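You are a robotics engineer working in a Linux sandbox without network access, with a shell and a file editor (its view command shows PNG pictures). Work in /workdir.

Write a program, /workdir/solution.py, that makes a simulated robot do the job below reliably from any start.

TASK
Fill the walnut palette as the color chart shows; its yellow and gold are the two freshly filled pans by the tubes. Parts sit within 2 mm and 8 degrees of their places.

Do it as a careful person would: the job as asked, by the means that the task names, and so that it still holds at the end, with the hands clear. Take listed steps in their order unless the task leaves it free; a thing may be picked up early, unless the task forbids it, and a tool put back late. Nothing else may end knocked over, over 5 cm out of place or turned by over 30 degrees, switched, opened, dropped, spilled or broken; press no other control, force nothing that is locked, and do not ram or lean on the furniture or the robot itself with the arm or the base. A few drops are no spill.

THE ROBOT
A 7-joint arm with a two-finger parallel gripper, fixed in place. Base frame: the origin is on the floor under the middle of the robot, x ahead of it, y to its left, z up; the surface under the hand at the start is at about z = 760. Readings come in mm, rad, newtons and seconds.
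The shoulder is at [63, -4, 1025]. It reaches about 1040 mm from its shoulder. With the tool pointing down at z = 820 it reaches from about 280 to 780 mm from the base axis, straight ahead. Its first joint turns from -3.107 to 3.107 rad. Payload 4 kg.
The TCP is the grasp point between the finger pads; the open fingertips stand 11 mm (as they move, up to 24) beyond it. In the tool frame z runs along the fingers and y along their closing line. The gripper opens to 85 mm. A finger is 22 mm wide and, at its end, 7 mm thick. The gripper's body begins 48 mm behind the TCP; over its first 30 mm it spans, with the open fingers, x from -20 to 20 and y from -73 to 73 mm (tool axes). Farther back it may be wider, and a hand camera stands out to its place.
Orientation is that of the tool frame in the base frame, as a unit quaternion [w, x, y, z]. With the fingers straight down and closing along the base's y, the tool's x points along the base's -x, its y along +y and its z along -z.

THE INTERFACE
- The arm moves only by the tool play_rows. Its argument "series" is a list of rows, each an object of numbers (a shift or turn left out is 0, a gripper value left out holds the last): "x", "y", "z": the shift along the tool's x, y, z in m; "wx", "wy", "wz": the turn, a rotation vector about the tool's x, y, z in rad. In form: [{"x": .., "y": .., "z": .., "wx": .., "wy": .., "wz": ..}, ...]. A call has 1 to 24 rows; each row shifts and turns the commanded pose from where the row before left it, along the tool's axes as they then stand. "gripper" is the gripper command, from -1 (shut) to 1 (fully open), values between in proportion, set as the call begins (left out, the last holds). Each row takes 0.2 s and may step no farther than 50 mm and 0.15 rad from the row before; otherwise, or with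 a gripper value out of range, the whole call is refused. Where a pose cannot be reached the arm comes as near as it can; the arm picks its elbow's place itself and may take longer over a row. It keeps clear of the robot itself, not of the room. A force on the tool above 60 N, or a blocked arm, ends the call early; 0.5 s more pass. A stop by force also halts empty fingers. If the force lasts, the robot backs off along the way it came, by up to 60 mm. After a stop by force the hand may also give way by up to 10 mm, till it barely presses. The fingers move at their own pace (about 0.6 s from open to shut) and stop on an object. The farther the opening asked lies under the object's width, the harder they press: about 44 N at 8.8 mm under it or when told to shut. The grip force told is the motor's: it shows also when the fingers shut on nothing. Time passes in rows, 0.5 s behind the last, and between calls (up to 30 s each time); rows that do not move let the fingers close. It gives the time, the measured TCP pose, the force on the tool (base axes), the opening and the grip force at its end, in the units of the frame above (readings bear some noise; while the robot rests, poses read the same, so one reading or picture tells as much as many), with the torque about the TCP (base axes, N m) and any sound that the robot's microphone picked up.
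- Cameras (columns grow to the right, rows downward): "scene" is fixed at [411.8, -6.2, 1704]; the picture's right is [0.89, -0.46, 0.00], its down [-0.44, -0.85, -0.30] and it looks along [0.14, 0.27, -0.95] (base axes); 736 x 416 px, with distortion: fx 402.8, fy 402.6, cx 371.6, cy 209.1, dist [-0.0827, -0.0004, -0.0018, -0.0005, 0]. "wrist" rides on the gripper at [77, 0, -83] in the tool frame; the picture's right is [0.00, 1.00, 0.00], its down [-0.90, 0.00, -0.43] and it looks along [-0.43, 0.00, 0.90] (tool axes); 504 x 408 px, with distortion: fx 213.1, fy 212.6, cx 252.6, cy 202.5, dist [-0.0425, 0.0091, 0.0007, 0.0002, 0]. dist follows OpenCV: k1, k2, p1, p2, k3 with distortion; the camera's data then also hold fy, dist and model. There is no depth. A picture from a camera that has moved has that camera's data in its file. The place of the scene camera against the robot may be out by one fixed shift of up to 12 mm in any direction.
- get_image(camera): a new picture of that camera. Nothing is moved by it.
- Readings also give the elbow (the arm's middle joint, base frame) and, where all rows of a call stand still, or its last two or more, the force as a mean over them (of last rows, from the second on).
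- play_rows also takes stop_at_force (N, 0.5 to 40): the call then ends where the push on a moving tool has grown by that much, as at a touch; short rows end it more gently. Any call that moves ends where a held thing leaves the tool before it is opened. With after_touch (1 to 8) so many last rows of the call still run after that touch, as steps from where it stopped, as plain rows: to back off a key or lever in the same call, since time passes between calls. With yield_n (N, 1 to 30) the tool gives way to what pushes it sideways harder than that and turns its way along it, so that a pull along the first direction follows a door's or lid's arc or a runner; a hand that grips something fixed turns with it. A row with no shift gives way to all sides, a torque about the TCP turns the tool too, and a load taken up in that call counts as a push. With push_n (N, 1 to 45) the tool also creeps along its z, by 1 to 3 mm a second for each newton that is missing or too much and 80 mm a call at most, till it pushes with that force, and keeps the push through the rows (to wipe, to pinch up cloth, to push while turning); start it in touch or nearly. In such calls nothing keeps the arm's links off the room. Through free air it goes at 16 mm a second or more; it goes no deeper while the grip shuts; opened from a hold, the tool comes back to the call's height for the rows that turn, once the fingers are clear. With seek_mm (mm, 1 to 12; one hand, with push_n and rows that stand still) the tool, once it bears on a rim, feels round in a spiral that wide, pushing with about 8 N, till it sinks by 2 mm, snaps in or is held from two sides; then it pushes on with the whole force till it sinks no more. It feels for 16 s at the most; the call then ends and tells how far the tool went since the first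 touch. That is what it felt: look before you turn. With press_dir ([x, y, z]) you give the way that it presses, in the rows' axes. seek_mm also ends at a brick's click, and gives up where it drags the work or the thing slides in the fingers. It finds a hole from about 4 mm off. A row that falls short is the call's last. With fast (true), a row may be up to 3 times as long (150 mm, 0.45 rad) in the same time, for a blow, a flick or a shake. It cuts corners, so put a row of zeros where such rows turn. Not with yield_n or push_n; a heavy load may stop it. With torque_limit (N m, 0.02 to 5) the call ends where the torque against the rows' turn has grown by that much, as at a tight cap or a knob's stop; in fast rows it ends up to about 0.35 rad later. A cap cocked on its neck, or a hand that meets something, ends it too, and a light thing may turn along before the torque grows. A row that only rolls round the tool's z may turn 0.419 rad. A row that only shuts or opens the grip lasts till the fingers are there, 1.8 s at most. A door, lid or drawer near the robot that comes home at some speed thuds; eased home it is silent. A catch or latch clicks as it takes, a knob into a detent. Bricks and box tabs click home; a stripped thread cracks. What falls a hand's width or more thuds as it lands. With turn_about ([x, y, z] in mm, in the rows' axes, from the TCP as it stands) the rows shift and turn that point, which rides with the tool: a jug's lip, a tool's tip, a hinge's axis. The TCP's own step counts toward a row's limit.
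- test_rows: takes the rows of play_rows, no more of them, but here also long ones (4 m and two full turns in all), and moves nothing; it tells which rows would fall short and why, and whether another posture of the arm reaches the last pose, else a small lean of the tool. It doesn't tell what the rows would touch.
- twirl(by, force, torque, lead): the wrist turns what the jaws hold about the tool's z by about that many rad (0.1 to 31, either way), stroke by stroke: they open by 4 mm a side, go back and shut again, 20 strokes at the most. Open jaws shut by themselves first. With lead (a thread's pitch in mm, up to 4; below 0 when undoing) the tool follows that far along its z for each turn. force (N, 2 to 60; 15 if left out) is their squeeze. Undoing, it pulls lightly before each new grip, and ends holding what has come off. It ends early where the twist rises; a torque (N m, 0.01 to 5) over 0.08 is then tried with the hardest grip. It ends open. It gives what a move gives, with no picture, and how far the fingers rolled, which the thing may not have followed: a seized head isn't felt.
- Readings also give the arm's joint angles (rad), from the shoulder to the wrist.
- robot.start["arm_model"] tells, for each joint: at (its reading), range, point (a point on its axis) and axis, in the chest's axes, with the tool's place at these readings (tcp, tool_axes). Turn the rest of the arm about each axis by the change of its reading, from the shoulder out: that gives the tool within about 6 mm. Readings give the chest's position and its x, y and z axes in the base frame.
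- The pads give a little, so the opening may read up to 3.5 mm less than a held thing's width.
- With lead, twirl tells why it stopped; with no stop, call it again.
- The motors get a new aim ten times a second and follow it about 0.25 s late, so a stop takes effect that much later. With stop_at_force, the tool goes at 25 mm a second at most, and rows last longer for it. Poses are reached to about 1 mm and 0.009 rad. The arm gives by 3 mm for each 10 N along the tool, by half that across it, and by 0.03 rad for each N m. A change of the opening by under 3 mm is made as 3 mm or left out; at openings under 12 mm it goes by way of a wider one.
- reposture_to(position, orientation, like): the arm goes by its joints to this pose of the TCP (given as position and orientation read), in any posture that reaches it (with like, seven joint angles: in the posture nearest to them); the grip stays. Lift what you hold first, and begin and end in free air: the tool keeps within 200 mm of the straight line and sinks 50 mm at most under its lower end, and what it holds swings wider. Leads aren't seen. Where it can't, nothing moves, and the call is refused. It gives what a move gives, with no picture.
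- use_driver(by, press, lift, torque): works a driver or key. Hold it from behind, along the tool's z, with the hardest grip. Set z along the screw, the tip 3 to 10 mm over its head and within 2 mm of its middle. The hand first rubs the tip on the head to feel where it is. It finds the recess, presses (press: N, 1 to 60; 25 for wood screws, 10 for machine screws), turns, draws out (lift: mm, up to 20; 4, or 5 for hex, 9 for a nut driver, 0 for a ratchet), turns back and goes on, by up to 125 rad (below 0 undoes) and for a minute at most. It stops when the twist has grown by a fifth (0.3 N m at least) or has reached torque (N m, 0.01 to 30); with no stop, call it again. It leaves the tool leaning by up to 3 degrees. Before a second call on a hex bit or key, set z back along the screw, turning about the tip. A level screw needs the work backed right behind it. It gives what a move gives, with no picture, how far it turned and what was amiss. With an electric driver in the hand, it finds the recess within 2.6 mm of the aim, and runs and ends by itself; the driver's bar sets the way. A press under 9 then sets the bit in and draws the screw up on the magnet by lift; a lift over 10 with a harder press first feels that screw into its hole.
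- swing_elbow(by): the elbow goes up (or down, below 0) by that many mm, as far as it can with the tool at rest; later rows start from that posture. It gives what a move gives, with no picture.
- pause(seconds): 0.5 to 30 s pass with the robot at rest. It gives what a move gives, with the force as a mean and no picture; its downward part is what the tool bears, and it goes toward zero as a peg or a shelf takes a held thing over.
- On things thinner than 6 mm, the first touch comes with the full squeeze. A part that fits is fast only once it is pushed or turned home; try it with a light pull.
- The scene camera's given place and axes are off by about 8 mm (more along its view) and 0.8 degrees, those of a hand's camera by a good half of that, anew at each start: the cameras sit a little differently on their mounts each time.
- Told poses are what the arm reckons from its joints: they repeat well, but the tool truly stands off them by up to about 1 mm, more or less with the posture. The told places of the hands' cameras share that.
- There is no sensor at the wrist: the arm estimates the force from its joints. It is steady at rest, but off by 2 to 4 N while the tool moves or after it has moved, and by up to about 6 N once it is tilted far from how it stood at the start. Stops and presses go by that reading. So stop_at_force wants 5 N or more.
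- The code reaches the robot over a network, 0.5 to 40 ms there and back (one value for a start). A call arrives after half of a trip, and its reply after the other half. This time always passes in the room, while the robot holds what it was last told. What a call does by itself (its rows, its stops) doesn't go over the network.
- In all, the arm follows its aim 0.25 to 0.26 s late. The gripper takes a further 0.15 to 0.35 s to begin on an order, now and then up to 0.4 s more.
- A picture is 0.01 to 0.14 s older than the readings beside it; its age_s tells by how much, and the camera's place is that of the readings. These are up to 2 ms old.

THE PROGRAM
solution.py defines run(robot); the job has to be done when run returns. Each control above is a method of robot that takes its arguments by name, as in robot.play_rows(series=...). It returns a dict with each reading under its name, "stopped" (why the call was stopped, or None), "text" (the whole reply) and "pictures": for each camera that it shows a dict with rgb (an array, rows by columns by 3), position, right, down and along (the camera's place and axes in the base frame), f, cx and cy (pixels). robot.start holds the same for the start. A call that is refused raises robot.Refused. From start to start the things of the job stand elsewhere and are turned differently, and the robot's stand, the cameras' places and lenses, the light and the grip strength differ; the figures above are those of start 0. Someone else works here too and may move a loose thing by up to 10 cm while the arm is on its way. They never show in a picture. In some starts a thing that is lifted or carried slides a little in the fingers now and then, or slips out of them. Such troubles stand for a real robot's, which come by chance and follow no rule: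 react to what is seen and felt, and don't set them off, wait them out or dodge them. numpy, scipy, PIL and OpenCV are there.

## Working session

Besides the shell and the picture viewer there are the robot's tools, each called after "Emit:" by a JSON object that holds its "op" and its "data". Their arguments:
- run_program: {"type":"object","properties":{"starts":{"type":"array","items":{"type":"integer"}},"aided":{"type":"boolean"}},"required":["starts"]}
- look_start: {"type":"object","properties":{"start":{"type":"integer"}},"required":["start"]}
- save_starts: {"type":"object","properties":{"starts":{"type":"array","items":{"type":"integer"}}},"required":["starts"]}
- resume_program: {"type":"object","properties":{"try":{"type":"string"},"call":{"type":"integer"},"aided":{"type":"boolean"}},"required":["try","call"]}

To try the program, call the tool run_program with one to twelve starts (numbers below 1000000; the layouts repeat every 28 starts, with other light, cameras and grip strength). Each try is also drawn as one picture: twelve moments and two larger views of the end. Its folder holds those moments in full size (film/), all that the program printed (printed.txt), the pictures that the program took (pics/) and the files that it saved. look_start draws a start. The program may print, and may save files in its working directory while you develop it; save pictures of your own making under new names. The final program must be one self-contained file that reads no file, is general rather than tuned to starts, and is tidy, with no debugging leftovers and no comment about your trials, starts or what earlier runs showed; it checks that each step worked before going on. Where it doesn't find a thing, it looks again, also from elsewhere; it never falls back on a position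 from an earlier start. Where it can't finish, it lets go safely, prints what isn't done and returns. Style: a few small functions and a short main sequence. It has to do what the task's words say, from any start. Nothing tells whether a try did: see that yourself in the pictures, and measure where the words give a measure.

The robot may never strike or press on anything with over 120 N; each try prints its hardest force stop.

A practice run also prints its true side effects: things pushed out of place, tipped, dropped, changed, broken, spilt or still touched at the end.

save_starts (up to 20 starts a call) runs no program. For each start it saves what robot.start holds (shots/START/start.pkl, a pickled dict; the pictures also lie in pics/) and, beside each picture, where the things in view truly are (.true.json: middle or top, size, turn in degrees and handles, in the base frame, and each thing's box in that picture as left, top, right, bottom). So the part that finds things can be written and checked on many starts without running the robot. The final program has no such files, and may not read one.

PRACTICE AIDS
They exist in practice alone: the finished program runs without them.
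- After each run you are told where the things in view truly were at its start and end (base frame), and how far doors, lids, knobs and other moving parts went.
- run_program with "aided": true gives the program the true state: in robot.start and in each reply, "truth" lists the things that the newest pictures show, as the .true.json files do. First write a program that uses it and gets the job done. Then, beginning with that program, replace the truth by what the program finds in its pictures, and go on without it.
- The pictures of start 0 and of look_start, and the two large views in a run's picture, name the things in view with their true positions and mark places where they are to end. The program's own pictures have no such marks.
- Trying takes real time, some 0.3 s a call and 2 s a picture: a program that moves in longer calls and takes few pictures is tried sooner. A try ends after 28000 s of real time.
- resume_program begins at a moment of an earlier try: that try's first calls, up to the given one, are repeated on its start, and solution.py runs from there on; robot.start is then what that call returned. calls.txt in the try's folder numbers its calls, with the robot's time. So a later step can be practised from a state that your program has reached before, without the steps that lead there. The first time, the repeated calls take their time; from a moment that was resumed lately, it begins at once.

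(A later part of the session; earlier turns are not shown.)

```bash
cd /workdir; cp final_v2.py solution.py; wc -l dev/p*.py; cat dev/p4_job.py
```

```text
  326 dev/p1_base.py
  255 dev/p2_palette.py
  260 dev/p3_parts.py
  563 dev/p4_job.py
   54 dev/p5_main.py
 1458 total
# ---------------------------------------------------------------- what is known of the desk

CARRY = 20.0                      # the fingertips travel this high above the palette
VIEW_OPENING, CLEARANCE = 58.0, 7.0
ATTEMPTS, IN_A_ROW = 16, 4        # moves that one part gets, in all and before it has to wait
SPARE_PLACES = ((-185.0, -30.0), (185.0, -30.0))
# How far a survey goes to the palette's sides and front, its height and the hand's turn.
SURVEYS = ((220, -85, 150, 0), (245, -165, 165, -0.3), (280, -120, 185, 0.3))


def alike(a, b):
    return a.name == b.name and apart(a.frame, b.frame) < 15


class Desk:
    """The palette's pose, the parts seated in it, the one held, and where the others were seen."""

    def __init__(self, arm, palette):
        self.arm = arm
        self.palette = palette
        self.filled = {}              # the frames of the seated parts, in the palette's frame
        self.hold = None
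        self.handled = {}             # where the hand last had to do with a part
        self.sightings = []
        self.surveys = 0
        self.attempts = dict.fromkeys(JOB, 0)
        self.failed_sightings, self.failed_grips = [], []
        self.inspected = True         # nothing was touched since the palette was last inspected

    @property
    def mat(self):
        return self.palette[2, 3] - PALETTE_SIZE[2]

    @property
    def to_do(self):
        return [name for name in JOB if name not in self.filled and self.attempts[name] < ATTEMPTS]

    def on_palette(self, points, margin=0):
        return beyond(apply(inverse(self.palette), points), PALETTE_SIZE) < margin

    def ground(self, view, pixel):
        """The height of what a pan that shows at this pixel stands on."""
        top = self.palette[2, 3] - RECESS_DEPTH / 2
        return top if self.on_palette(view.on_plane(pixel, top + HALF[2])[0]) else self.mat

    def carried(self, hand):
        """The hand at the height where it, and what it holds, pass over everything."""
        z = self.palette[2, 3] + CARRY
        if self.hold:
            part = PARTS[self.hold.shape]
            z += max(part.size[2] + part.grip[2] - 4, 0)
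        return shifted(hand, (z - hand[2, 3]) * UP)

    def over(self, u, v, height, turn=0.0):
        """The hand that has the camera over this point of the palette's frame."""
        yaw = heading(self.palette) + np.pi / 2 + turn
        return camera_over(apply(self.palette, (u, v, height)), yaw)

    def follow_palette(self, view, least=0.55):
        covered = {self.hold.name: None} if self.hold else {}
        palette, share = fit_palette(view, self.palette, self.filled | covered, 1.5, (2.9, 1.5, 1))
        debug("follow", palette[:2, 3].round(1), np.degrees(heading(palette)).round(2), round(share, 2))
        if share < least:
            raise Trouble("the palette is not where it was")
        self.palette = palette

    def check_palette(self):
        try:
            self.follow_palette(self.arm.look_from(self.over(0, 45, 170), FULL_OPENING), 0.75)
        except Trouble:
            self.palette = find_palette(self.arm, self.palette[2, 3], self.filled,
                                        near=self.palette[:3, 3])

    def loose_parts(self, view):
        """Sightings of parts, but for those that are known to be seated."""
        seats = [self.palette @ frame for frame in self.filled.values()]
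        return [sighting for sighting in spot_parts(view, self.ground)
                if all(apart(sighting.frame, place) > 8 for place in seats)]

    def survey(self):
        """Looks over the whole work area, each time from somewhat other places."""
        side, front, height, turn = SURVEYS[self.surveys % len(SURVEYS)]
        self.surveys += 1
        self.sightings = []
        for u, v in ((-side, front), (0, front), (side, front), (side, 35), (0, 35), (-side, 35),
                     (30 - side, 160), (0, 160), (side - 30, 160)):
            view = self.arm.look_from(self.over(u, v, height, turn), FULL_OPENING)
            self.sightings += self.loose_parts(view)
            if "brush" not in self.filled and v < 100:
                self.sightings += spot_brush(view, self.palette @ pose((u, v, -5)))
        if "brush" not in self.filled:
            view = self.arm.look_from(self.over(0, 10, 280, turn))
            self.sightings += spot_brush(view, shifted(self.palette, -5 * UP))

    def likeliest(self, name, sightings=None):
        """The best sighting of a part. Doubtful ones count only near where it was handled."""
        def doubt(sighting):
            fallen = sighting.name in FALLEN and sighting.name.pan == PARTS[name].size
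            if sighting.name != name and not fallen:
                return np.inf
            total = sighting.doubt + sum(alike(sighting, other) for other in self.failed_sightings)
            away = apart(sighting.frame, self.handled.get(name, sighting.frame))
            if sighting.doubt < MOST_DOUBT:
                return total + away / 400
            return total + away / 40 if name in self.handled and away < 200 else np.inf

        best = min(self.sightings if sightings is None else sightings, key=doubt, default=None)
        return best if best is not None and doubt(best) < np.inf else None

    def forget(self, sighting):
        self.sightings = [other for other in self.sightings if not alike(sighting, other)]

    def note(self, name, frame):
        """Remembers where the hand has left a part."""
        self.handled[name] = frame
        self.sightings = [Sighting(name, frame, 0.0)] + [
            other for other in self.sightings if other.name != name and other.name not in FALLEN]


def viewing_yaw(frame, name):
    """A yaw along the part's x that twists the wrist little. The brush shows best from its tip."""
    outward = azimuth(frame[:3, 3])
    if name == "brush" and abs(wrap(heading(frame) - outward)) < 2.2:
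        return heading(frame)
    return outward if name == "dish" else row_yaw(frame)


def sight(desk, name):
    """Goes to look straight down on a part; returns that view and its sighting there."""
    surveys = desk.surveys
    for _ in range(8):
        while desk.likeliest(name) is None and desk.surveys < surveys + 2:
            desk.check_palette()
            desk.survey()
        guess = desk.likeliest(name)
        if guess is None:
            break
        desk.forget(guess)
        above = apply(guess.frame, (PARTS[name].grip[0], 0, 0))
        above[2] = desk.palette[2, 3] + 130
        view = desk.arm.look_from(camera_over(above, viewing_yaw(guess.frame, name))
                                  @ pose((25, 0, 0)), VIEW_OPENING)
        sighting = guess if name == "brush" else desk.likeliest(name, desk.loose_parts(view))
        debug("sight", name, sighting and (sighting.name, round(sighting.doubt, 1), (sighting.frame[:2, 3] - guess.frame[:2, 3]).round()))
        if sighting is not None:
            if apart(sighting.frame, guess.frame) < 25:
                return view, sighting
            desk.sightings.append(sighting._replace(doubt=0.0))
    raise Lost("it is not to be seen")


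def levelled(desk, shape, frame):
    """A frame that is nearly level is made so, and put on the mat or desk if it is near them."""
    size = PARTS[shape].size
    rise = 2.0 if desk.on_palette(frame[:3, 3]) else 0.55 * MAT_THICKNESS
    if tilt(frame) > (0.3 if shape in FALLEN else rise / max(size)):
        return frame
    x, y, z = frame[:3, 3]
    for ground in (desk.mat, desk.mat - MAT_THICKNESS):
        if abs(ground + size[2] - z) < 2:
            z = ground + size[2]
    return pose((x, y, z), heading(frame) * UP)


def wall_gap(desk, frame, aside=0):
    """How far from the palette the brush is gripped, or a point beside that."""
    spot = apply(frame, (PARTS["brush"].grip[0], aside, 0))
    return beyond(apply(inverse(desk.palette), spot), PALETTE_SIZE)


def hemmed_in(desk, name, frame):
    """Whether this is the brush, on the mat and too near the palette for a finger to go between."""
    return (name == "brush" and abs(frame[2, 3] - desk.mat - BRUSH[2]) < 3
            and 2 < wall_gap(desk, frame) < 21)


def locate(desk, name):
    """Measures a part from above, from where the hand stands over it and, if need be, from aside.

    Returns the view from above, the shape as which the part lies, and its frame.
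    """
    above, sighting = sight(desk, name)
    views, shape, guess = [above], sighting.name, sighting.frame
    if name == "brush":
        inward = np.sign(apply(inverse(above.hand), desk.palette[:3, 3])[1])
        side = -inward if 0 < wall_gap(desk, guess) < 30 else inward
        views.append(desk.arm.look_from(above.hand @ pose((0, 70 * side, 0))))
    over = hand_pose(apply(guess, PARTS[name].grip), viewing_yaw(guess, name))
    views.append(desk.arm.look_from(desk.carried(over)))
    frame, share = measure(views, shape, level_guesses(shape, guess))
    if share < 0.93 and name != "brush":
        views += [desk.arm.look_from(above.hand @ pose((0, side, 0))) for side in (-50, 50)]
        frame, share = measure(views, shape, [frame] + slanting_guesses(shape, guess))
    if share < (0.35 if hemmed_in(desk, name, frame) else 0.75) or frame[2, 3] < desk.mat:
        desk.failed_sightings.append(sighting)
        raise Trouble("its outline is not clear")
    frame = levelled(desk, shape, frame)
    return above, shape, paint_toward_x(views, name, shape, frame) if shape in FALLEN else frame


# ---------------------------------------------------------------- gripping

# frame is the part's frame, turned so that the fingers close along its y: in the base
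# frame for a Grip, in the hand's for a Hold. A square grip lets the part go into its
# place, or a fallen pan be tipped over, as it is held.
Grip = namedtuple("Grip", "shape hand frame turn width square cost")
Hold = namedtuple("Hold", "name shape frame turn width")

FINGERS_DOWN = pose(turn=(np.pi, 0, 0))
MOST_TWIST = 2.9
TIPPING, HEAD_START = 0.96, 0.42  # the hand's lean as it tips a pan, and as it takes one face down


def clutter(desk, view, shape, frame, points):
    """How surely another thing stands at each of these points near a part."""
    part = PARTS[shape]
    local = apply(inverse(frame), points)
    found = 1.0 * (desk.on_palette(points) & (points[..., 2] < desk.palette[2, 3] - 3))
    if shape != "brush":
        def white_at(places):
            return np.median(whiteness(view.sample(view.pixels(apply(frame, places)))))

        rim = part.outline.points - part.outline.normals * (shape not in POCKETS)
        white = max(white_at(rim), 1.8 * white_at(circle((0, 0), 45, 60).points))
        tops = np.concatenate([points[..., :2], np.full_like(points[..., 2:], frame[2, 3])], -1)
        colors = view.sample(view.pixels(tops))
        others = np.clip((whiteness(colors) / white - 0.7) / 0.15, 0, 1)
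        others += 0.3 * brownness(colors) * ~desk.on_palette(points, 5)
        own = (np.linalg.norm(local[..., :2], axis=-1) - DISH[0] / 2 if shape == "dish"
               else beyond(local, part.size))
        found += others * (own > 2)
        brush = desk.likeliest("brush")
        if brush is not None and "brush" not in desk.filled:
            found += beyond(apply(inverse(brush.frame), points), (BRUSH[0], 22)) < 0
    return found


def finger_room(width):
    """Points of the hand's frame that the fingertips need free, with a margin."""
    across = width / 2 + np.arange(0.5, CLEARANCE / 2 + FINGER_THICKNESS + 2)
    along = np.arange(-FINGER_WIDTH / 2 - 1.5, FINGER_WIDTH / 2 + 2)
    x, y = np.meshgrid(along, np.r_[-across, across])
    return np.stack([x, y, 0 * x], -1)


def seating_turn(name):
    """A pan or the dish goes in with the camera toward the palette's middle."""
    return np.pi * (PARTS[name].seat[0, 3] > -10)


def roomy_shifts(desk, name):
    """The shifts of the fingers on a pan that keep them clear of the pans seated beside it."""
    x, y = PARTS[name].seat[:2, 3]
    beside = [pocket for other, pocket in POCKETS.items()
              if other in desk.filled and pocket.centre[1] == y]
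    gaps = {shift: min([3.0] + [abs(pocket.centre[0] - x - shift * np.cos(seating_turn(name)))
                                - (pocket.size[0] + FINGER_WIDTH) / 2 for pocket in beside])
            for shift in (0, -2, 2, -4, 4)}
    return [shift for shift, gap in gaps.items() if gap > max(gaps.values()) - 0.5]


def gripping_hand(shape, frame, turn, shift, pitch):
    """The hand for a grip so turned and shifted; it follows the part's tilt across the fingers."""
    turned = frame @ pose(PARTS[shape].grip) @ pose(turn=turn * UP)
    tips = apply(turned, (shift, 0, 0))
    roll = np.clip(np.arcsin(turned[2, 1]), -0.4, 0.4)
    yaw = wrap(np.arctan2(-turned[0, 1], turned[1, 1]) - azimuth(tips))
    yaw = azimuth(tips) + np.clip(yaw, -MOST_TWIST, MOST_TWIST)
    return within_reach(pose(tips, yaw * UP) @ pose(turn=(roll, pitch, 0)) @ FINGERS_DOWN)


def grips(desk, view, shape, frame):
    """The ways to grip a part, each with what speaks against it."""
    steps, shifts = {"brush": (2, (0, -16, 16)), "dish": (16, (0,))}.get(
        shape, (4, (0, -2, 2, -4, 4, -7, 7)))
    for turn in np.arange(steps) * 2 * np.pi / steps:
        crosswise = steps == 4 and abs(np.sin(turn)) > 0.5
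        turned, width = frame @ pose(turn=turn * UP), PARTS[shape].size[0 if crosswise else 1]
        for shift in shifts:
            if shape in FALLEN:
                square = ((turn, shift) == (0, 4) and tilt(frame) < 0.3
                          and not desk.on_palette(frame[:3, 3], 10))
                hand = gripping_hand(shape, frame, turn, shift,
                                     HEAD_START * (square and shape.posture == "face"))
            else:
                hand = gripping_hand(shape, frame, turn, shift, 0)
                level = max(tilt(hand), tilt(frame)) < np.radians(12 if shape == "brush" else 2.5)
                roomy = shape not in POCKETS or shift in roomy_shifts(desk, shape)
                square = level and roomy and not crosswise
            blocked = clutter(desk, view, shape, frame, apply(hand, finger_room(width))).sum()
            as_seen = hand[:3, 0] @ view.hand[:3, 0] > -0.5  # then the camera's errors cancel
            cost = (blocked + 12 * (not square) + 3 * (not as_seen) + 150 * turned[2, 1] ** 2
                    + abs(shift) + 2 * twist(hand)
                    + 100 * (twist(hand) > 2.6 and shape not in FALLEN))
            yield Grip(shape, hand, turned, turn, width, square, cost)


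def choose_grip(desk, view, shape, frame):
    """The best grip, shunning those that are like the ones that failed."""
    def cost(grip):
        likes = [max(1 - apart(grip.hand, hand) / 16, 0) for hand in desk.failed_grips
                 if abs(grip.hand[:3, 1] @ hand[:3, 1]) > 0.95]
        return grip.cost + 20 * sum(likes)

    grip = min(grips(desk, view, shape, frame), key=cost)
    debug("grip", shape, round(grip.turn, 1), apply(inverse(grip.frame), grip.hand[:3, 3]).round(1), grip.square, round(grip.cost), round(np.degrees(tilt(grip.hand))))
    return grip


def way_out(desk, view, shape, frame):
    """A short level step that takes a loose pan off whatever stands right beside it."""
    if shape not in POCKETS or desk.on_palette(frame[:3, 3]):
        return np.zeros(3)
    around = rectangle((0, 0), np.add(PARTS[shape].size, 7), 2)
    push = -clutter(desk, view, shape, frame, apply(frame, around.points)) @ around.normals
    push = frame[:3, :3] @ push * (1, 1, 0)
    return 3 * push / max(np.linalg.norm(push), 2)


def holding(arm, width):
    return width - 4 < arm.opening < width + 3


def pick(desk, name, grip, step_aside):
    """Grips a part where it lies, draws it aside and lifts it."""
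    arm = desk.arm
    depth = -PARTS[grip.shape].grip[2] + FINGER_WIDTH / 2 * np.sin(tilt(grip.hand))
    arm.move(desk.carried(grip.hand @ pose(-(depth + 9) * UP)), opening=grip.width + CLEARANCE)
    arm.move(grip.hand @ pose(-(depth + 9) * UP), step=10)
    arm.move(grip.hand @ pose(-(depth + 3.5) * UP), step=4)
    desk.note(name, grip.frame @ pose(turn=-grip.turn * UP))
    desk.inspected = False
    short = arm.feel(grip.hand)
    if short > 2.5:
        debug("touched", short)
        raise Trouble("the fingers met something on their way down")
    if short > 0.8:
        arm.move(arm.hand @ pose(-0.8 * UP))
    arm.set_opening(max(grip.width - 10, 0))
    held = inverse(arm.hand) @ grip.frame
    debug("held", held[:3, 3].round(1), round(arm.opening, 1))
    if not holding(arm, grip.width):
        raise Trouble("the fingers did not close on it")
    desk.hold = Hold(name, grip.shape, shifted(held, (0, -held[1, 3], 0)), grip.turn, grip.width)
    if np.linalg.norm(step_aside) > 1:
        debug("aside", step_aside.round(1))
        arm.move(shifted(arm.hand, step_aside + 0.5 * UP), step=1)
    arm.move(desk.carried(arm.hand), step=12)


def roll_away(desk, frame):
    """Rolls the brush off the palette's wall under the shut fingers, which go twice as far."""
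    arm, gap = desk.arm, wall_gap(desk, frame)
    away = frame[:3, 1] * (1, 1, 0) * np.sign(wall_gap(desk, frame, 1) - gap)
    tips = apply(frame, (PARTS["brush"].grip[0], 0, -3)) + (FINGER_WIDTH / 2 + 2 - gap) * away
    hand = hand_pose(tips, row_yaw(slid(frame, (0, 0, np.pi / 2))))
    rolled = min(gap - 2.5, 10) * away
    arm.move(desk.carried(hand), opening=4)
    arm.move(shifted(hand, 15 * UP), step=10)
    desk.note("brush", shifted(frame, rolled))
    desk.inspected = False
    if arm.feel(hand) > 6.5:
        raise Trouble("the fingers met something on their way down")
    debug("roll", round(gap, 1), round(arm.hand[2, 3] - hand[2, 3], 1), np.round(arm.reading["wrist_force"]))
    pressed = shifted(arm.hand, -2 * UP)
    end = shifted(pressed, 2 * rolled)
    arm.play(arm.rows_to(pressed, 1) + arm.rows_to(end, 2) + arm.rows_to(desk.carried(end), 5),
             stop_at_force=20)
    arm.move(desk.carried(arm.hand), step=5)


def let_go(desk):
    """Eases the fingers open and lifts them clear."""
    arm, hold = desk.arm, desk.hold
    if hold:
        part = arm.hand @ hold.frame @ pose(turn=-hold.turn * UP)
        place = np.minimum(part[:3, 3], (np.inf, np.inf, desk.palette[2, 3]))
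        desk.note(hold.name, pose(place, heading(part) * UP))
    desk.hold, opening = None, arm.opening
    for wider in (3.2, CLEARANCE):
        arm.set_opening(min(opening + wider, FULL_OPENING))
    arm.move(desk.carried(arm.hand), step=10, exact=False)


# ---------------------------------------------------------------- putting down

def spare_place(desk, lean):
    """The middle of the roomiest patch of bare mat at the nearer end of the palette."""
    for u, v in sorted(SPARE_PLACES, key=lambda place: apart(
            desk.palette @ pose((*place, 0)), desk.arm.hand)):
        upright = desk.over(u, v + 20, 132)
        tips = np.maximum(upright[:3, 3], desk.carried(upright)[:3, 3])
        desk.arm.move(hand_pose(tips, heading(upright), lean), step=20, exact=False)
        middle = desk.palette @ pose((u, v, -10))
        grid = np.arange(-70.0, 71)
        rgb, seen = desk.arm.look().top_view(middle, grid, grid)
        rgb = cv2.GaussianBlur(rgb, (0, 0), 1)
        plain = np.ptp(rgb, axis=-1) < 0.3 * rgb.max(axis=-1)
        step = cv2.morphologyEx(whiteness(rgb), cv2.MORPH_GRADIENT, np.ones((5, 5)))
        bare = np.pad(seen & plain & (step < 0.3 * whiteness(rgb)), 1)
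        room = cv2.distanceTransform(np.uint8(bare), cv2.DIST_L2, 5)[1:-1, 1:-1]
        row, column = np.unravel_index(room.argmax(), room.shape)
        debug("spare", room.max(), u + grid[column], v + grid[row])
        if room.max() > 25:
            break
    if desk.hold.name == "brush":  # it takes the mat's whole depth
        row = len(grid) // 2
    return np.r_[apply(middle, (grid[column], grid[row], 0))[:2], desk.mat]


def tipping_hand(place, yaw):
    """The hand leant far over, camera up, as near to this yaw as leaves the arm room."""
    def merit(turn):
        wrist = apply(hands[turn], (0, 0, -WRIST))
        return min(np.linalg.norm(wrist - SHOULDER), 360) - 10 * abs(turn)

    hands = {turn: hand_pose(place, yaw + turn) @ pose(turn=(0, TIPPING, 0))
             for turn in np.radians(np.arange(-90, 91, 15))}
    return hands[max(hands, key=merit)]


def set_down(desk, tip=False):
    """Lays the held part on a bare patch of the mat, level or tipped over, to be gripped anew."""
    arm, hold, size = desk.arm, desk.hold, PARTS[desk.hold.shape].size
    yaw = heading(desk.palette) + np.pi / 2
    lean = turn_between((hand_pose((0, 0, 0), yaw) @ hold.frame)[:3, 2], UP)
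    lean *= 0 if tip else min(1, 0.3 / (np.linalg.norm(lean) + 1e-9))
    place = spare_place(desk, lean)
    hand = tipping_hand(place, yaw) if tip else hand_pose(place, yaw, lean)
    corners = np.array([(x, y, -1) for x in (-0.5, 0.5) for y in (-0.5, 0.5)]) * size
    if hold.width != size[1]:
        corners = corners[:, (1, 0, 2)]
    hand = shifted(hand, (desk.mat - 1 - apply(hand @ hold.frame, corners)[:, 2].min()) * UP)
    arm.move(desk.carried(hand), shifted(hand, 10 * UP), step=15)
    arm.feel(hand)
    debug("down", arm.hand[:3, 3].round(1), np.round(arm.reading["joint angles"], 1))
    let_go(desk)


def seating_hand(desk):
    """The hand that has the held part in its place."""
    hold = desk.hold
    turn = hold.turn if hold.name == "brush" else seating_turn(hold.name)
    return desk.palette @ PARTS[hold.name].seat @ pose(turn=turn * UP) @ inverse(hold.frame)


def insert(desk):
    """Lowers the held part till it, or the fingers, nearly bear on the palette."""
    arm = desk.arm
    for _ in range(2):
        arm.move(desk.carried(seating_hand(desk)), step=15 if desk.hold.name in WET else 35)
        view = arm.look()
        desk.follow_palette(view)
        debug_drift(view, desk.hold)
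        home = seating_hand(desk)
        for height in (12, 7.5):
            arm.move(shifted(home, height * UP), step=5)
        lowest = home[2, 3] - FINGER_WIDTH / 2 * np.sin(tilt(home))
        goal = shifted(home, max(desk.palette[2, 3] - lowest, 0.9) * UP)
        short = arm.feel(goal)
        debug("insert", desk.hold.name, (goal[:3, 3] - arm.hand[:3, 3]).round(1), round(arm.hand[2, 3] - home[2, 3], 1), np.round(arm.reading["wrist_force"]))
        if short < 1.5:
            return
        arm.move(desk.carried(goal), step=8)
    raise Trouble("it does not go into its place")


def in_place(desk, name, frame):
    """Whether a part with this frame lies in its place."""
    off = inverse(desk.palette @ PARTS[name].seat) @ frame
    turn = {"dish": 0, "brush": wrap(heading(off))}.get(name, wrap(heading(off), np.pi))
    return (abs(off[:3, 3]) < 2).all() and max(abs(turn), tilt(off)) < np.radians(7)


def seen_seated(desk, view, name):
    """Whether the view shows a part in its place; if so, it is put down as filled."""
    frame, misses = fit_part([view], name, desk.palette @ PARTS[name].seat,
                             (2, 2, 1e-3, 1e-4, 1e-4, 0.05), (3, 1.5, 1.5 * PARTS[name].sharp))
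    debug("seated", name, (inverse(desk.palette @ PARTS[name].seat) @ frame)[:3, 3].round(1), round(agreement(misses, 1), 2), len(misses))
    if agreement(misses, 1) < 0.8 or not in_place(desk, name, frame):
        return False
    desk.filled[name] = inverse(desk.palette) @ frame
    return True


# ---------------------------------------------------------------- the job

def next_part(desk):
    """First what lies about on the palette, last the wet pans, which a jolt would upset.

    Of the rest, half pans come first, beginning with those on the spare places. The others
    follow in the chart's order, so that no whole pan has to go between two others.
    """
    def rank(name):
        sighting, spare = desk.likeliest(name), np.inf
        if sighting is not None and PARTS[name].size == HALF:
            spare = min(apart(sighting.frame, desk.palette @ pose((*place, 0)))
                        for place in SPARE_PLACES)
        astray = sighting is not None and desk.on_palette(sighting.frame[:3, 3])
        near_home = astray and apart(sighting.frame, desk.palette @ PARTS[name].seat) < 3
        return not astray, near_home, name in WET, desk.attempts[name] // IN_A_ROW, spare

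    return min(desk.to_do, key=rank)


def attempt(desk, name):
    """Moves a part once: into its place if it can be gripped squarely, else onto the mat."""
    view, shape, frame = locate(desk, name)
    if shape == name and in_place(desk, name, frame):
        desk.filled[name] = PARTS[name].seat
        return
    if hemmed_in(desk, name, frame):
        roll_away(desk, frame)
        return
    grip = choose_grip(desk, view, shape, frame)
    desk.failed_grips.append(grip.hand)
    pick(desk, name, grip, way_out(desk, view, shape, frame))
    desk.failed_grips.pop()
    if shape != name or not grip.square:
        set_down(desk, tip=grip.square)
        return
    insert(desk)
    let_go(desk)
    desk.note(name, desk.palette @ PARTS[name].seat)
    view = desk.arm.look_from(desk.carried(desk.arm.hand), FULL_OPENING)
    desk.follow_palette(view)
    if not seen_seated(desk, view, name):
        raise Trouble("it is not seen in its place")


def free_hand(desk):
    """Puts down what the hand still holds, and lifts it clear."""
    arm = desk.arm
    arm.play([{"x": 0.0}] * 2)
    if desk.hold and holding(arm, desk.hold.width):
        arm.move(desk.carried(arm.hand), step=12, exact=False)
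        set_down(desk)
    else:
        let_go(desk)


def inspect(desk):
    """Looks along the palette and strikes off the parts that are not seen in their places."""
    desk.check_palette()
    unchecked = list(desk.filled)
    for u in (-110, -45, 20, 85):
        view = desk.arm.look_from(desk.over(u, 50, 130), FULL_OPENING)
        desk.follow_palette(view, 0)
        unchecked = [name for name in unchecked
                     if abs(u - PARTS[name].seat[0, 3]) > 66 or not seen_seated(desk, view, name)]
    for name in unchecked:
        del desk.filled[name]
        desk.note(name, desk.palette @ PARTS[name].seat)
    desk.inspected = True


def recover(desk):
    """Frees the hand, also if the part slips on the way, and sees what the mishap has done."""
    try:
        free_hand(desk)
    except Trouble:
        free_hand(desk)
    inspect(desk)
```

```bash
cd /workdir; cat dev/p1_base.py; cat dev/p5_main.py; cat dev/build.sh; cat dev/final.py
```

```text
"""Fill the walnut watercolor palette as its color chart shows.

Lengths are in mm, poses are 4 x 4 matrices. A hand pose has the tool's axes
and its origin between the tips of the nearly shut fingers.
"""
from collections import namedtuple

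import cv2
import numpy as np
from scipy.ndimage import gaussian_filter1d
from scipy.optimize import least_squares
from scipy.spatial.transform import Rotation

UP = np.array([0.0, 0.0, 1.0])

# The robot.
TIP = 23.7                        # fingertips beyond the TCP
WRIST = 333.0                     # wrist centre behind the fingertips
SHOULDER = np.array([60.0, 0.0, 1025.0])
WRIST_RANGE = (262.0, 726.0)      # usable distances from shoulder to wrist centre
FULL_OPENING = 85.0
FINGER_WIDTH, FINGER_THICKNESS = 22.0, 7.0

# The desk and the palette. The palette's frame lies in the middle of its top,
# x to the chart's right and y to the chart's top.
NOMINAL_DESK = 760.0
MAT_THICKNESS = 6.0
PALETTE_SIZE = (245.2, 111.0, 16.0)
RECESS_DEPTH, BEVEL, POCKET_PLAY, PITCH = 5.0, 1.0, 1.2, 22.0
WELL_CENTRE, WELL_RADIUS = (93.5, 18.0), 19.7
GROOVE_CENTRE, GROOVE_SIZE = (-16.0, -40.8), (172.4, 10.6)

# The parts. A part's frame lies in the middle of its top, with the axes that
# the palette has once the part is in its place.
HALF, WHOLE, RIM = (16.0, 19.0, 10.0), (19.0, 30.0, 10.0), 1.2
DISH, DISH_TAPER = (42.0, 42.0, 17.0), 3.0
BRUSH = (168.0, 9.0, 9.0)
HANDLE_END, FERRULE_END = 39.0, 60.5

# The chart, row by row from the left.
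Pocket = namedtuple("Pocket", "centre size")
POCKETS = {
    name: Pocket((x + PITCH * k, y), size)
    for names, x, y, size in (
        ("yellow gold scarlet rose violet cobalt olive slate", -101.0, 38.0, HALF),
        ("lemon orange crimson prussian turquoise emerald chestnut black", -101.0, -2.2, WHOLE),
        ("buff mint", 83.8, -29.8, HALF))
    for k, name in enumerate(names.split())}

WET = ("yellow", "gold")

# The paints' colors, as a share of the white of the pan's rim.
PAINTS = {
    "yellow": (1.01, 0.56, 0.06), "gold": (0.21, 0.10, 0.09), "scarlet": (0.88, 0.20, 0.19),
    "rose": (0.97, 0.54, 0.75), "violet": (0.45, 0.23, 0.62), "cobalt": (0.24, 0.49, 0.87),
    "olive": (0.56, 0.69, 0.22), "slate": (0.59, 0.63, 0.68), "lemon": (1.06, 0.99, 0.21),
    "orange": (1.02, 0.55, 0.23), "crimson": (0.79, 0.17, 0.22), "prussian": (0.20, 0.30, 0.70),
    "turquoise": (0.22, 0.71, 0.72), "emerald": (0.25, 0.56, 0.30), "chestnut": (0.63, 0.35, 0.23),
    "black": (0.18, 0.18, 0.19), "buff": (0.98, 0.90, 0.70), "mint": (0.44, 0.89, 0.81),
    "empty": (0.24, 0.23, 0.23)}


class Trouble(Exception):
    """A step did not work out."""


class Lost(Trouble):
    """A thing is not found."""


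# ---------------------------------------------------------------- geometry

def pose(position=(0, 0, 0), turn=(0, 0, 0)):
    result = np.eye(4)
    result[:3, :3] = Rotation.from_rotvec(turn).as_matrix()
    result[:3, 3] = position
    return result


def shifted(frame, by):
    return pose(by) @ frame


def apply(frame, points):
    return np.asarray(points, float) @ frame[:3, :3].T + frame[:3, 3]


def inverse(frame):
    return np.linalg.inv(frame)


def apart(a, b):
    """The level distance between two poses."""
    return np.linalg.norm(a[:2, 3] - b[:2, 3])


def turn_of(frame):
    return Rotation.from_matrix(frame[:3, :3]).as_rotvec()


def heading(frame):
    return np.arctan2(frame[1, 0], frame[0, 0])


def tilt(frame):
    return np.arccos(min(abs(frame[2, 2]), 1))


def wrap(angle, period=2 * np.pi):
    return (angle + period / 2) % period - period / 2


def unit(vectors):
    return vectors / np.maximum(np.linalg.norm(vectors, axis=-1, keepdims=True), 1e-9)


def turn_between(a, b):
    return unit(np.cross(a, b)) * np.arccos(np.clip(a @ b, -1, 1))


def azimuth(position):
    return np.arctan2(position[1] - SHOULDER[1], position[0] - SHOULDER[0])


def hand_pose(position, yaw, lean=(0, 0, 0)):
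    """Fingers down but for the lean, with the camera's side toward yaw."""
    return pose(position, lean) @ pose(turn=yaw * UP) @ pose(turn=(np.pi, 0, 0))


def yaw_and_lean(hand):
    """The yaw is counted so that the last joint stays inside its range."""
    lean = turn_between(-UP, hand[:3, 2])
    outward = azimuth(hand[:3, 3])
    return outward + wrap(heading(pose(turn=-lean) @ hand) - outward), lean


def twist(hand):
    """How far the last joint stands from the middle of its range."""
    return abs(yaw_and_lean(hand)[0] - azimuth(hand[:3, 3]))


def within_reach(hand):
    """The hand pose, leant about the fingertips just enough to be reached."""
    for _ in range(20):
        wrist = apply(hand, (0, 0, -WRIST)) - SHOULDER
        span = np.linalg.norm(wrist)
        excess = span - np.clip(span, *WRIST_RANGE)
        if abs(excess) < 0.1:
            break
        tips = hand[:3, 3]
        hand = pose(tips, unit(np.cross(wrist, UP)) * excess / WRIST) @ shifted(hand, -tips)
    return hand


def path(start, goal, step):
    """Reachable hand poses along the straight line, one for each row."""
    (yaw0, lean0), (yaw1, lean1) = yaw_and_lean(start), yaw_and_lean(goal)
    shift = goal[:3, 3] - start[:3, 3]
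    turn = abs(yaw1 - yaw0) + np.linalg.norm(lean1 - lean0)
    count = int(max(np.linalg.norm(shift) / step, turn / 0.12)) + 1
    return [within_reach(hand_pose(start[:3, 3] + k * shift, yaw0 + k * (yaw1 - yaw0),
                                   lean0 + k * (lean1 - lean0)))
            for k in np.arange(1, count + 1) / count]


# ---------------------------------------------------------------- camera

NOMINAL_MOUNT = (pose((77.0, 0.0, -82.3 - TIP), (0, np.radians(-25.5), 0))
                 @ pose(turn=np.pi / 2 * UP))


def told_camera(picture):
    axes = np.transpose([picture["right"], picture["down"], picture["along"]])
    return pose(picture["position"], Rotation.from_matrix(axes).as_rotvec())


class View:
    """A picture; one of the wrist camera comes with the arm that took it."""

    def __init__(self, picture, arm=None):
        self.rgb = picture["rgb"].astype(np.float32)
        self.focal = np.array([picture["f"], picture["fy"]])
        self.centre = np.array([picture["cx"], picture["cy"]])
        self.dist = np.array(picture["dist"], float)
        if arm:
            self.hand, self.camera, self.opening = arm.hand, arm.hand @ arm.mount, arm.opening
        else:
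            self.hand, self.camera, self.opening = None, told_camera(picture), None

    def pixels(self, points, camera=None):
        local = apply(inverse(self.camera if camera is None else camera), points)
        flat = np.clip(local[..., :2] / np.maximum(local[..., 2:], 1.0), -2, 2)
        x, y = flat[..., 0], flat[..., 1]
        k1, k2, p1, p2, k3 = self.dist
        r2 = x * x + y * y
        gain = 1 + r2 * (k1 + r2 * (k2 + r2 * k3))
        bent = np.stack([x * gain + 2 * p1 * x * y + p2 * (r2 + 2 * x * x),
                         y * gain + 2 * p2 * x * y + p1 * (r2 + 2 * y * y)], -1)
        return bent * self.focal + self.centre

    def on_plane(self, pixels, z):
        flat = ((np.asarray(pixels, float) - self.centre) / self.focal).reshape(-1, 1, 2)
        flat = cv2.undistortPoints(flat, np.eye(3), self.dist).reshape(-1, 2)
        rays = np.c_[flat, np.ones(len(flat))] @ self.camera[:3, :3].T
        eye = self.camera[:3, 3]
        return eye + rays * (z - eye[2]) / np.minimum(rays[:, 2:], -1e-3)

    def shows(self, pixels):
        """Which pixels lie in the picture and clear of the gripper."""
        height, width = self.rgb.shape[:2]
        inside = np.all((pixels > 1) & (pixels < (width - 2, height - 2)), axis=-1)
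        if self.opening is None:
            return inside
        x, y = np.moveaxis((pixels - self.centre) / self.focal, -1, 0)
        between = (abs(x) < self.opening / 250 - 0.04) & (y < 0.55)
        return inside & ((y < 0.04 + self.opening / 1100) | between)

    def sample(self, pixels, image=None):
        grid = pixels.reshape(len(pixels), -1, 2).astype(np.float32)
        image = self.rgb if image is None else image
        values = cv2.remap(image, grid, None, cv2.INTER_CUBIC, borderMode=cv2.BORDER_REPLICATE)
        return values.reshape(pixels.shape[:-1] + image.shape[2:])

    def top_view(self, frame, xs, ys):
        """The colors on a grid in the frame's plane, and which of them are seen."""
        x, y = np.meshgrid(xs, ys)
        pixels = self.pixels(apply(frame, np.stack([x, y, 0 * x], -1)))
        return self.sample(pixels), self.shows(pixels)


# ---------------------------------------------------------------- arm

class Arm:
    """Moves the hand and takes its pictures."""

    def __init__(self, robot):
        self.robot = robot
        self.reading = robot.start
        self.aim = self.hand
        self.mount = inverse(self.hand) @ told_camera(robot.start["pictures"]["wrist"])

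    @property
    def hand(self):
        w, x, y, z = self.reading["orientation"]
        turn = Rotation.from_quat([x, y, z, w]).as_rotvec()
        return pose(self.reading["position"], turn) @ pose(TIP * UP)

    @property
    def opening(self):
        return self.reading["gripper_width"]

    def look(self):
        return View(self.robot.get_image(camera="wrist")["pictures"]["wrist"], self)

    def look_from_above(self):
        return View(self.robot.get_image(camera="scene")["pictures"]["scene"])

    def rows_to(self, goal, step):
        rows = []
        for hand in path(self.aim, goal, step):
            change = pose(TIP * UP) @ inverse(self.aim) @ hand @ pose(-TIP * UP)
            parts = int(max(np.linalg.norm(change[:3, 3]) / 49,
                            np.linalg.norm(turn_of(change)) / 0.149)) + 1
            row = np.r_[change[:3, 3] / 1000, turn_of(change)] / parts
            rows += [dict(zip(("x", "y", "z", "wx", "wy", "wz"), map(float, row)))] * parts
            self.aim = (self.aim @ np.linalg.matrix_power(
                pose(-TIP * UP) @ pose(row[:3] * 1000, row[3:]) @ pose(TIP * UP), parts))
        return rows

    def play(self, rows, **options):
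        """Plays the rows and tells whether they ran out. The next rows mend what is missed."""
        for first in range(0, len(rows), 24):
            self.reading = self.robot.play_rows(series=rows[first:first + 24], **options)
            if self.reading["stopped"]:
                break
        stopped, miss = self.reading["stopped"], inverse(self.aim) @ self.hand
        self.aim[:3, 3] = self.hand[:3, 3]
        if (stopped and "stop_at_force" not in options) or np.linalg.norm(turn_of(miss)) > 0.02:
            self.aim = self.hand
        return not stopped and np.linalg.norm(miss[:3, 3]) < 6

    def move(self, *goals, opening=None, step=40, exact=True):
        rows = [row for goal in goals for row in self.rows_to(goal, step)]
        options = {} if opening is None else {"gripper": 2 * opening / FULL_OPENING - 1}
        if not self.play(rows + [{"x": 0.0}], **options) and (exact or self.reading["stopped"]):
            raise Trouble(f"a move fell short ({self.reading['stopped'] or 'out of reach'})")

    def look_from(self, hand, opening=None):
        self.move(hand, opening=opening, exact=False)
        return self.look()

    def feel(self, goal, forces=(5, 9), step=1.5):
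        """Moves slowly till it touches, heeding a light touch only if a firmer one confirms it.

        Tells how far above the goal the hand has stopped.
        """
        for force in forces:
            self.play(self.rows_to(goal, step), stop_at_force=force)
            short = self.hand[2, 3] - goal[2, 3]
            if short < 0.8:
                break
        return short

    def set_opening(self, opening):
        self.play([{"x": 0.0}] * 2, gripper=2 * opening / FULL_OPENING - 1)

    def take_posture(self):
        """Brings the elbow up and the last joint to the middle of its range."""
        outward = azimuth(self.aim[:3, 3])
        tips = SHOULDER + 400 * np.array([np.cos(outward), np.sin(outward), 0])
        goal = hand_pose(tips, outward)
        x, y, z, w = Rotation.from_rotvec(turn_of(goal)).as_quat()
        try:
            self.reading = self.robot.reposture_to(
                position=list(tips + TIP * UP), orientation=[w, x, y, z],
                like=[outward, 0.3, 0.0, 1.5, 0.0, 1.35, 0.0])
        except self.robot.Refused:
            self.reading = self.robot.swing_elbow(by=300)
        self.aim = self.hand


def camera_over(position, yaw):
    """The upright hand pose that puts the camera at this position."""
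    return hand_pose(position, yaw) @ pose(-NOMINAL_MOUNT[:3, 3])




def prepare(arm):
    """Finds the palette and fits the camera's place to it, anew if the views disagree."""
    arm.take_posture()
    z = NOMINAL_DESK + MAT_THICKNESS + PALETTE_SIZE[2]
    for _ in range(3):
        try:
            return Desk(arm, calibrate(arm, find_palette(arm, z, {})))
        except Trouble as trouble:
            print(f"palette: {trouble}")
    raise Lost("the palette's place is not known")


def work(desk):
    """Moves one part after another, till an inspection leaves nothing to do."""
    desk.survey()
    while desk.to_do:
        name = next_part(desk)
        desk.attempts[name] += 1
        try:
            attempt(desk, name)
        except Lost as trouble:
            print(f"{name}: {trouble}")
            desk.attempts[name] += IN_A_ROW
        except Trouble as trouble:
            print(f"{name}: {trouble}")
            debug("TROUBLE", name, trouble)
            recover(desk)
        if not desk.to_do and not desk.inspected:
            inspect(desk)


def withdraw(arm, desk):
    """Lays down what is still held and raises the open hand."""
    try:
        if desk and desk.hold:
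            free_hand(desk)
        arm.move(shifted(arm.hand, 60 * UP), exact=False)
        arm.move(shifted(arm.hand, 60 * UP), opening=FULL_OPENING, exact=False)
    except (Trouble, arm.robot.Refused) as trouble:
        print(f"The hand is not clear: {trouble}")


def run(robot):
    arm, desk = Arm(robot), None
    try:
        desk = prepare(arm)
        work(desk)
    except (Trouble, robot.Refused) as trouble:
        print(f"Stopped: {trouble}")
    withdraw(arm, desk)
    missing = [name for name in JOB if not desk or name not in desk.filled]
    print(f"Not done: {', '.join(missing)}" if missing else "The palette is filled.")
cd /workdir/dev; cat p[0-9]_*.py dbg.py t_job.py > ../solution.py; python3 -m pyflakes ../solution.py 2>/dev/null | head; python3 -c "import ast;ast.parse(open('../solution.py').read())"
import glob,re,ast,collections
parts=[open(f).read().strip('\n') for f in sorted(glob.glob('/workdir/dev/p[0-9]_*.py'))]
src='\n\n\n'.join(parts)+'\n'
src=''.join(l for l in src.splitlines(True) if not re.match(r'\s*debug(_drift)?\(',l))
assert 'debug' not in src
t=ast.parse(src)
loads=collections.Counter(n.id for n in ast.walk(t) if isinstance(n,ast.Name) and isinstance(n.ctx,ast.Load))
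attrs=collections.Counter(n.attr for n in ast.walk(t) if isinstance(n,ast.Attribute) and isinstance(n.ctx,ast.Load))
for n in ast.walk(t):
    if isinstance(n,(ast.FunctionDef,ast.ClassDef)) and not loads[n.name] and not attrs[n.name] and n.name not in('run','__init__'): print('unused',n.name)
    if isinstance(n,ast.FunctionDef):
        st={m.id for m in ast.walk(n) if isinstance(m,ast.Name) and isinstance(m.ctx,ast.Store)}|{a.arg for a in n.args.args}
        ld={m.id for m in ast.walk(n) if isinstance(m,ast.Name) and isinstance(m.ctx,ast.Load)}
        if st-ld-{'_'}: print('unused in',n.name,st-ld-{'_'})
for n in t.body:
    if isinstance(n,ast.Assign):
        for m in ast.walk(n.targets[0]):
            if isinstance(m,ast.Name) and not loads[m.id]: print('unused',m.id)
for i,l in enumerate(src.splitlines()):
    if len(l)>100: print('long',i,l)
open('/workdir/solution.py','w').write(src); print(len(src.splitlines()),'lines')
```

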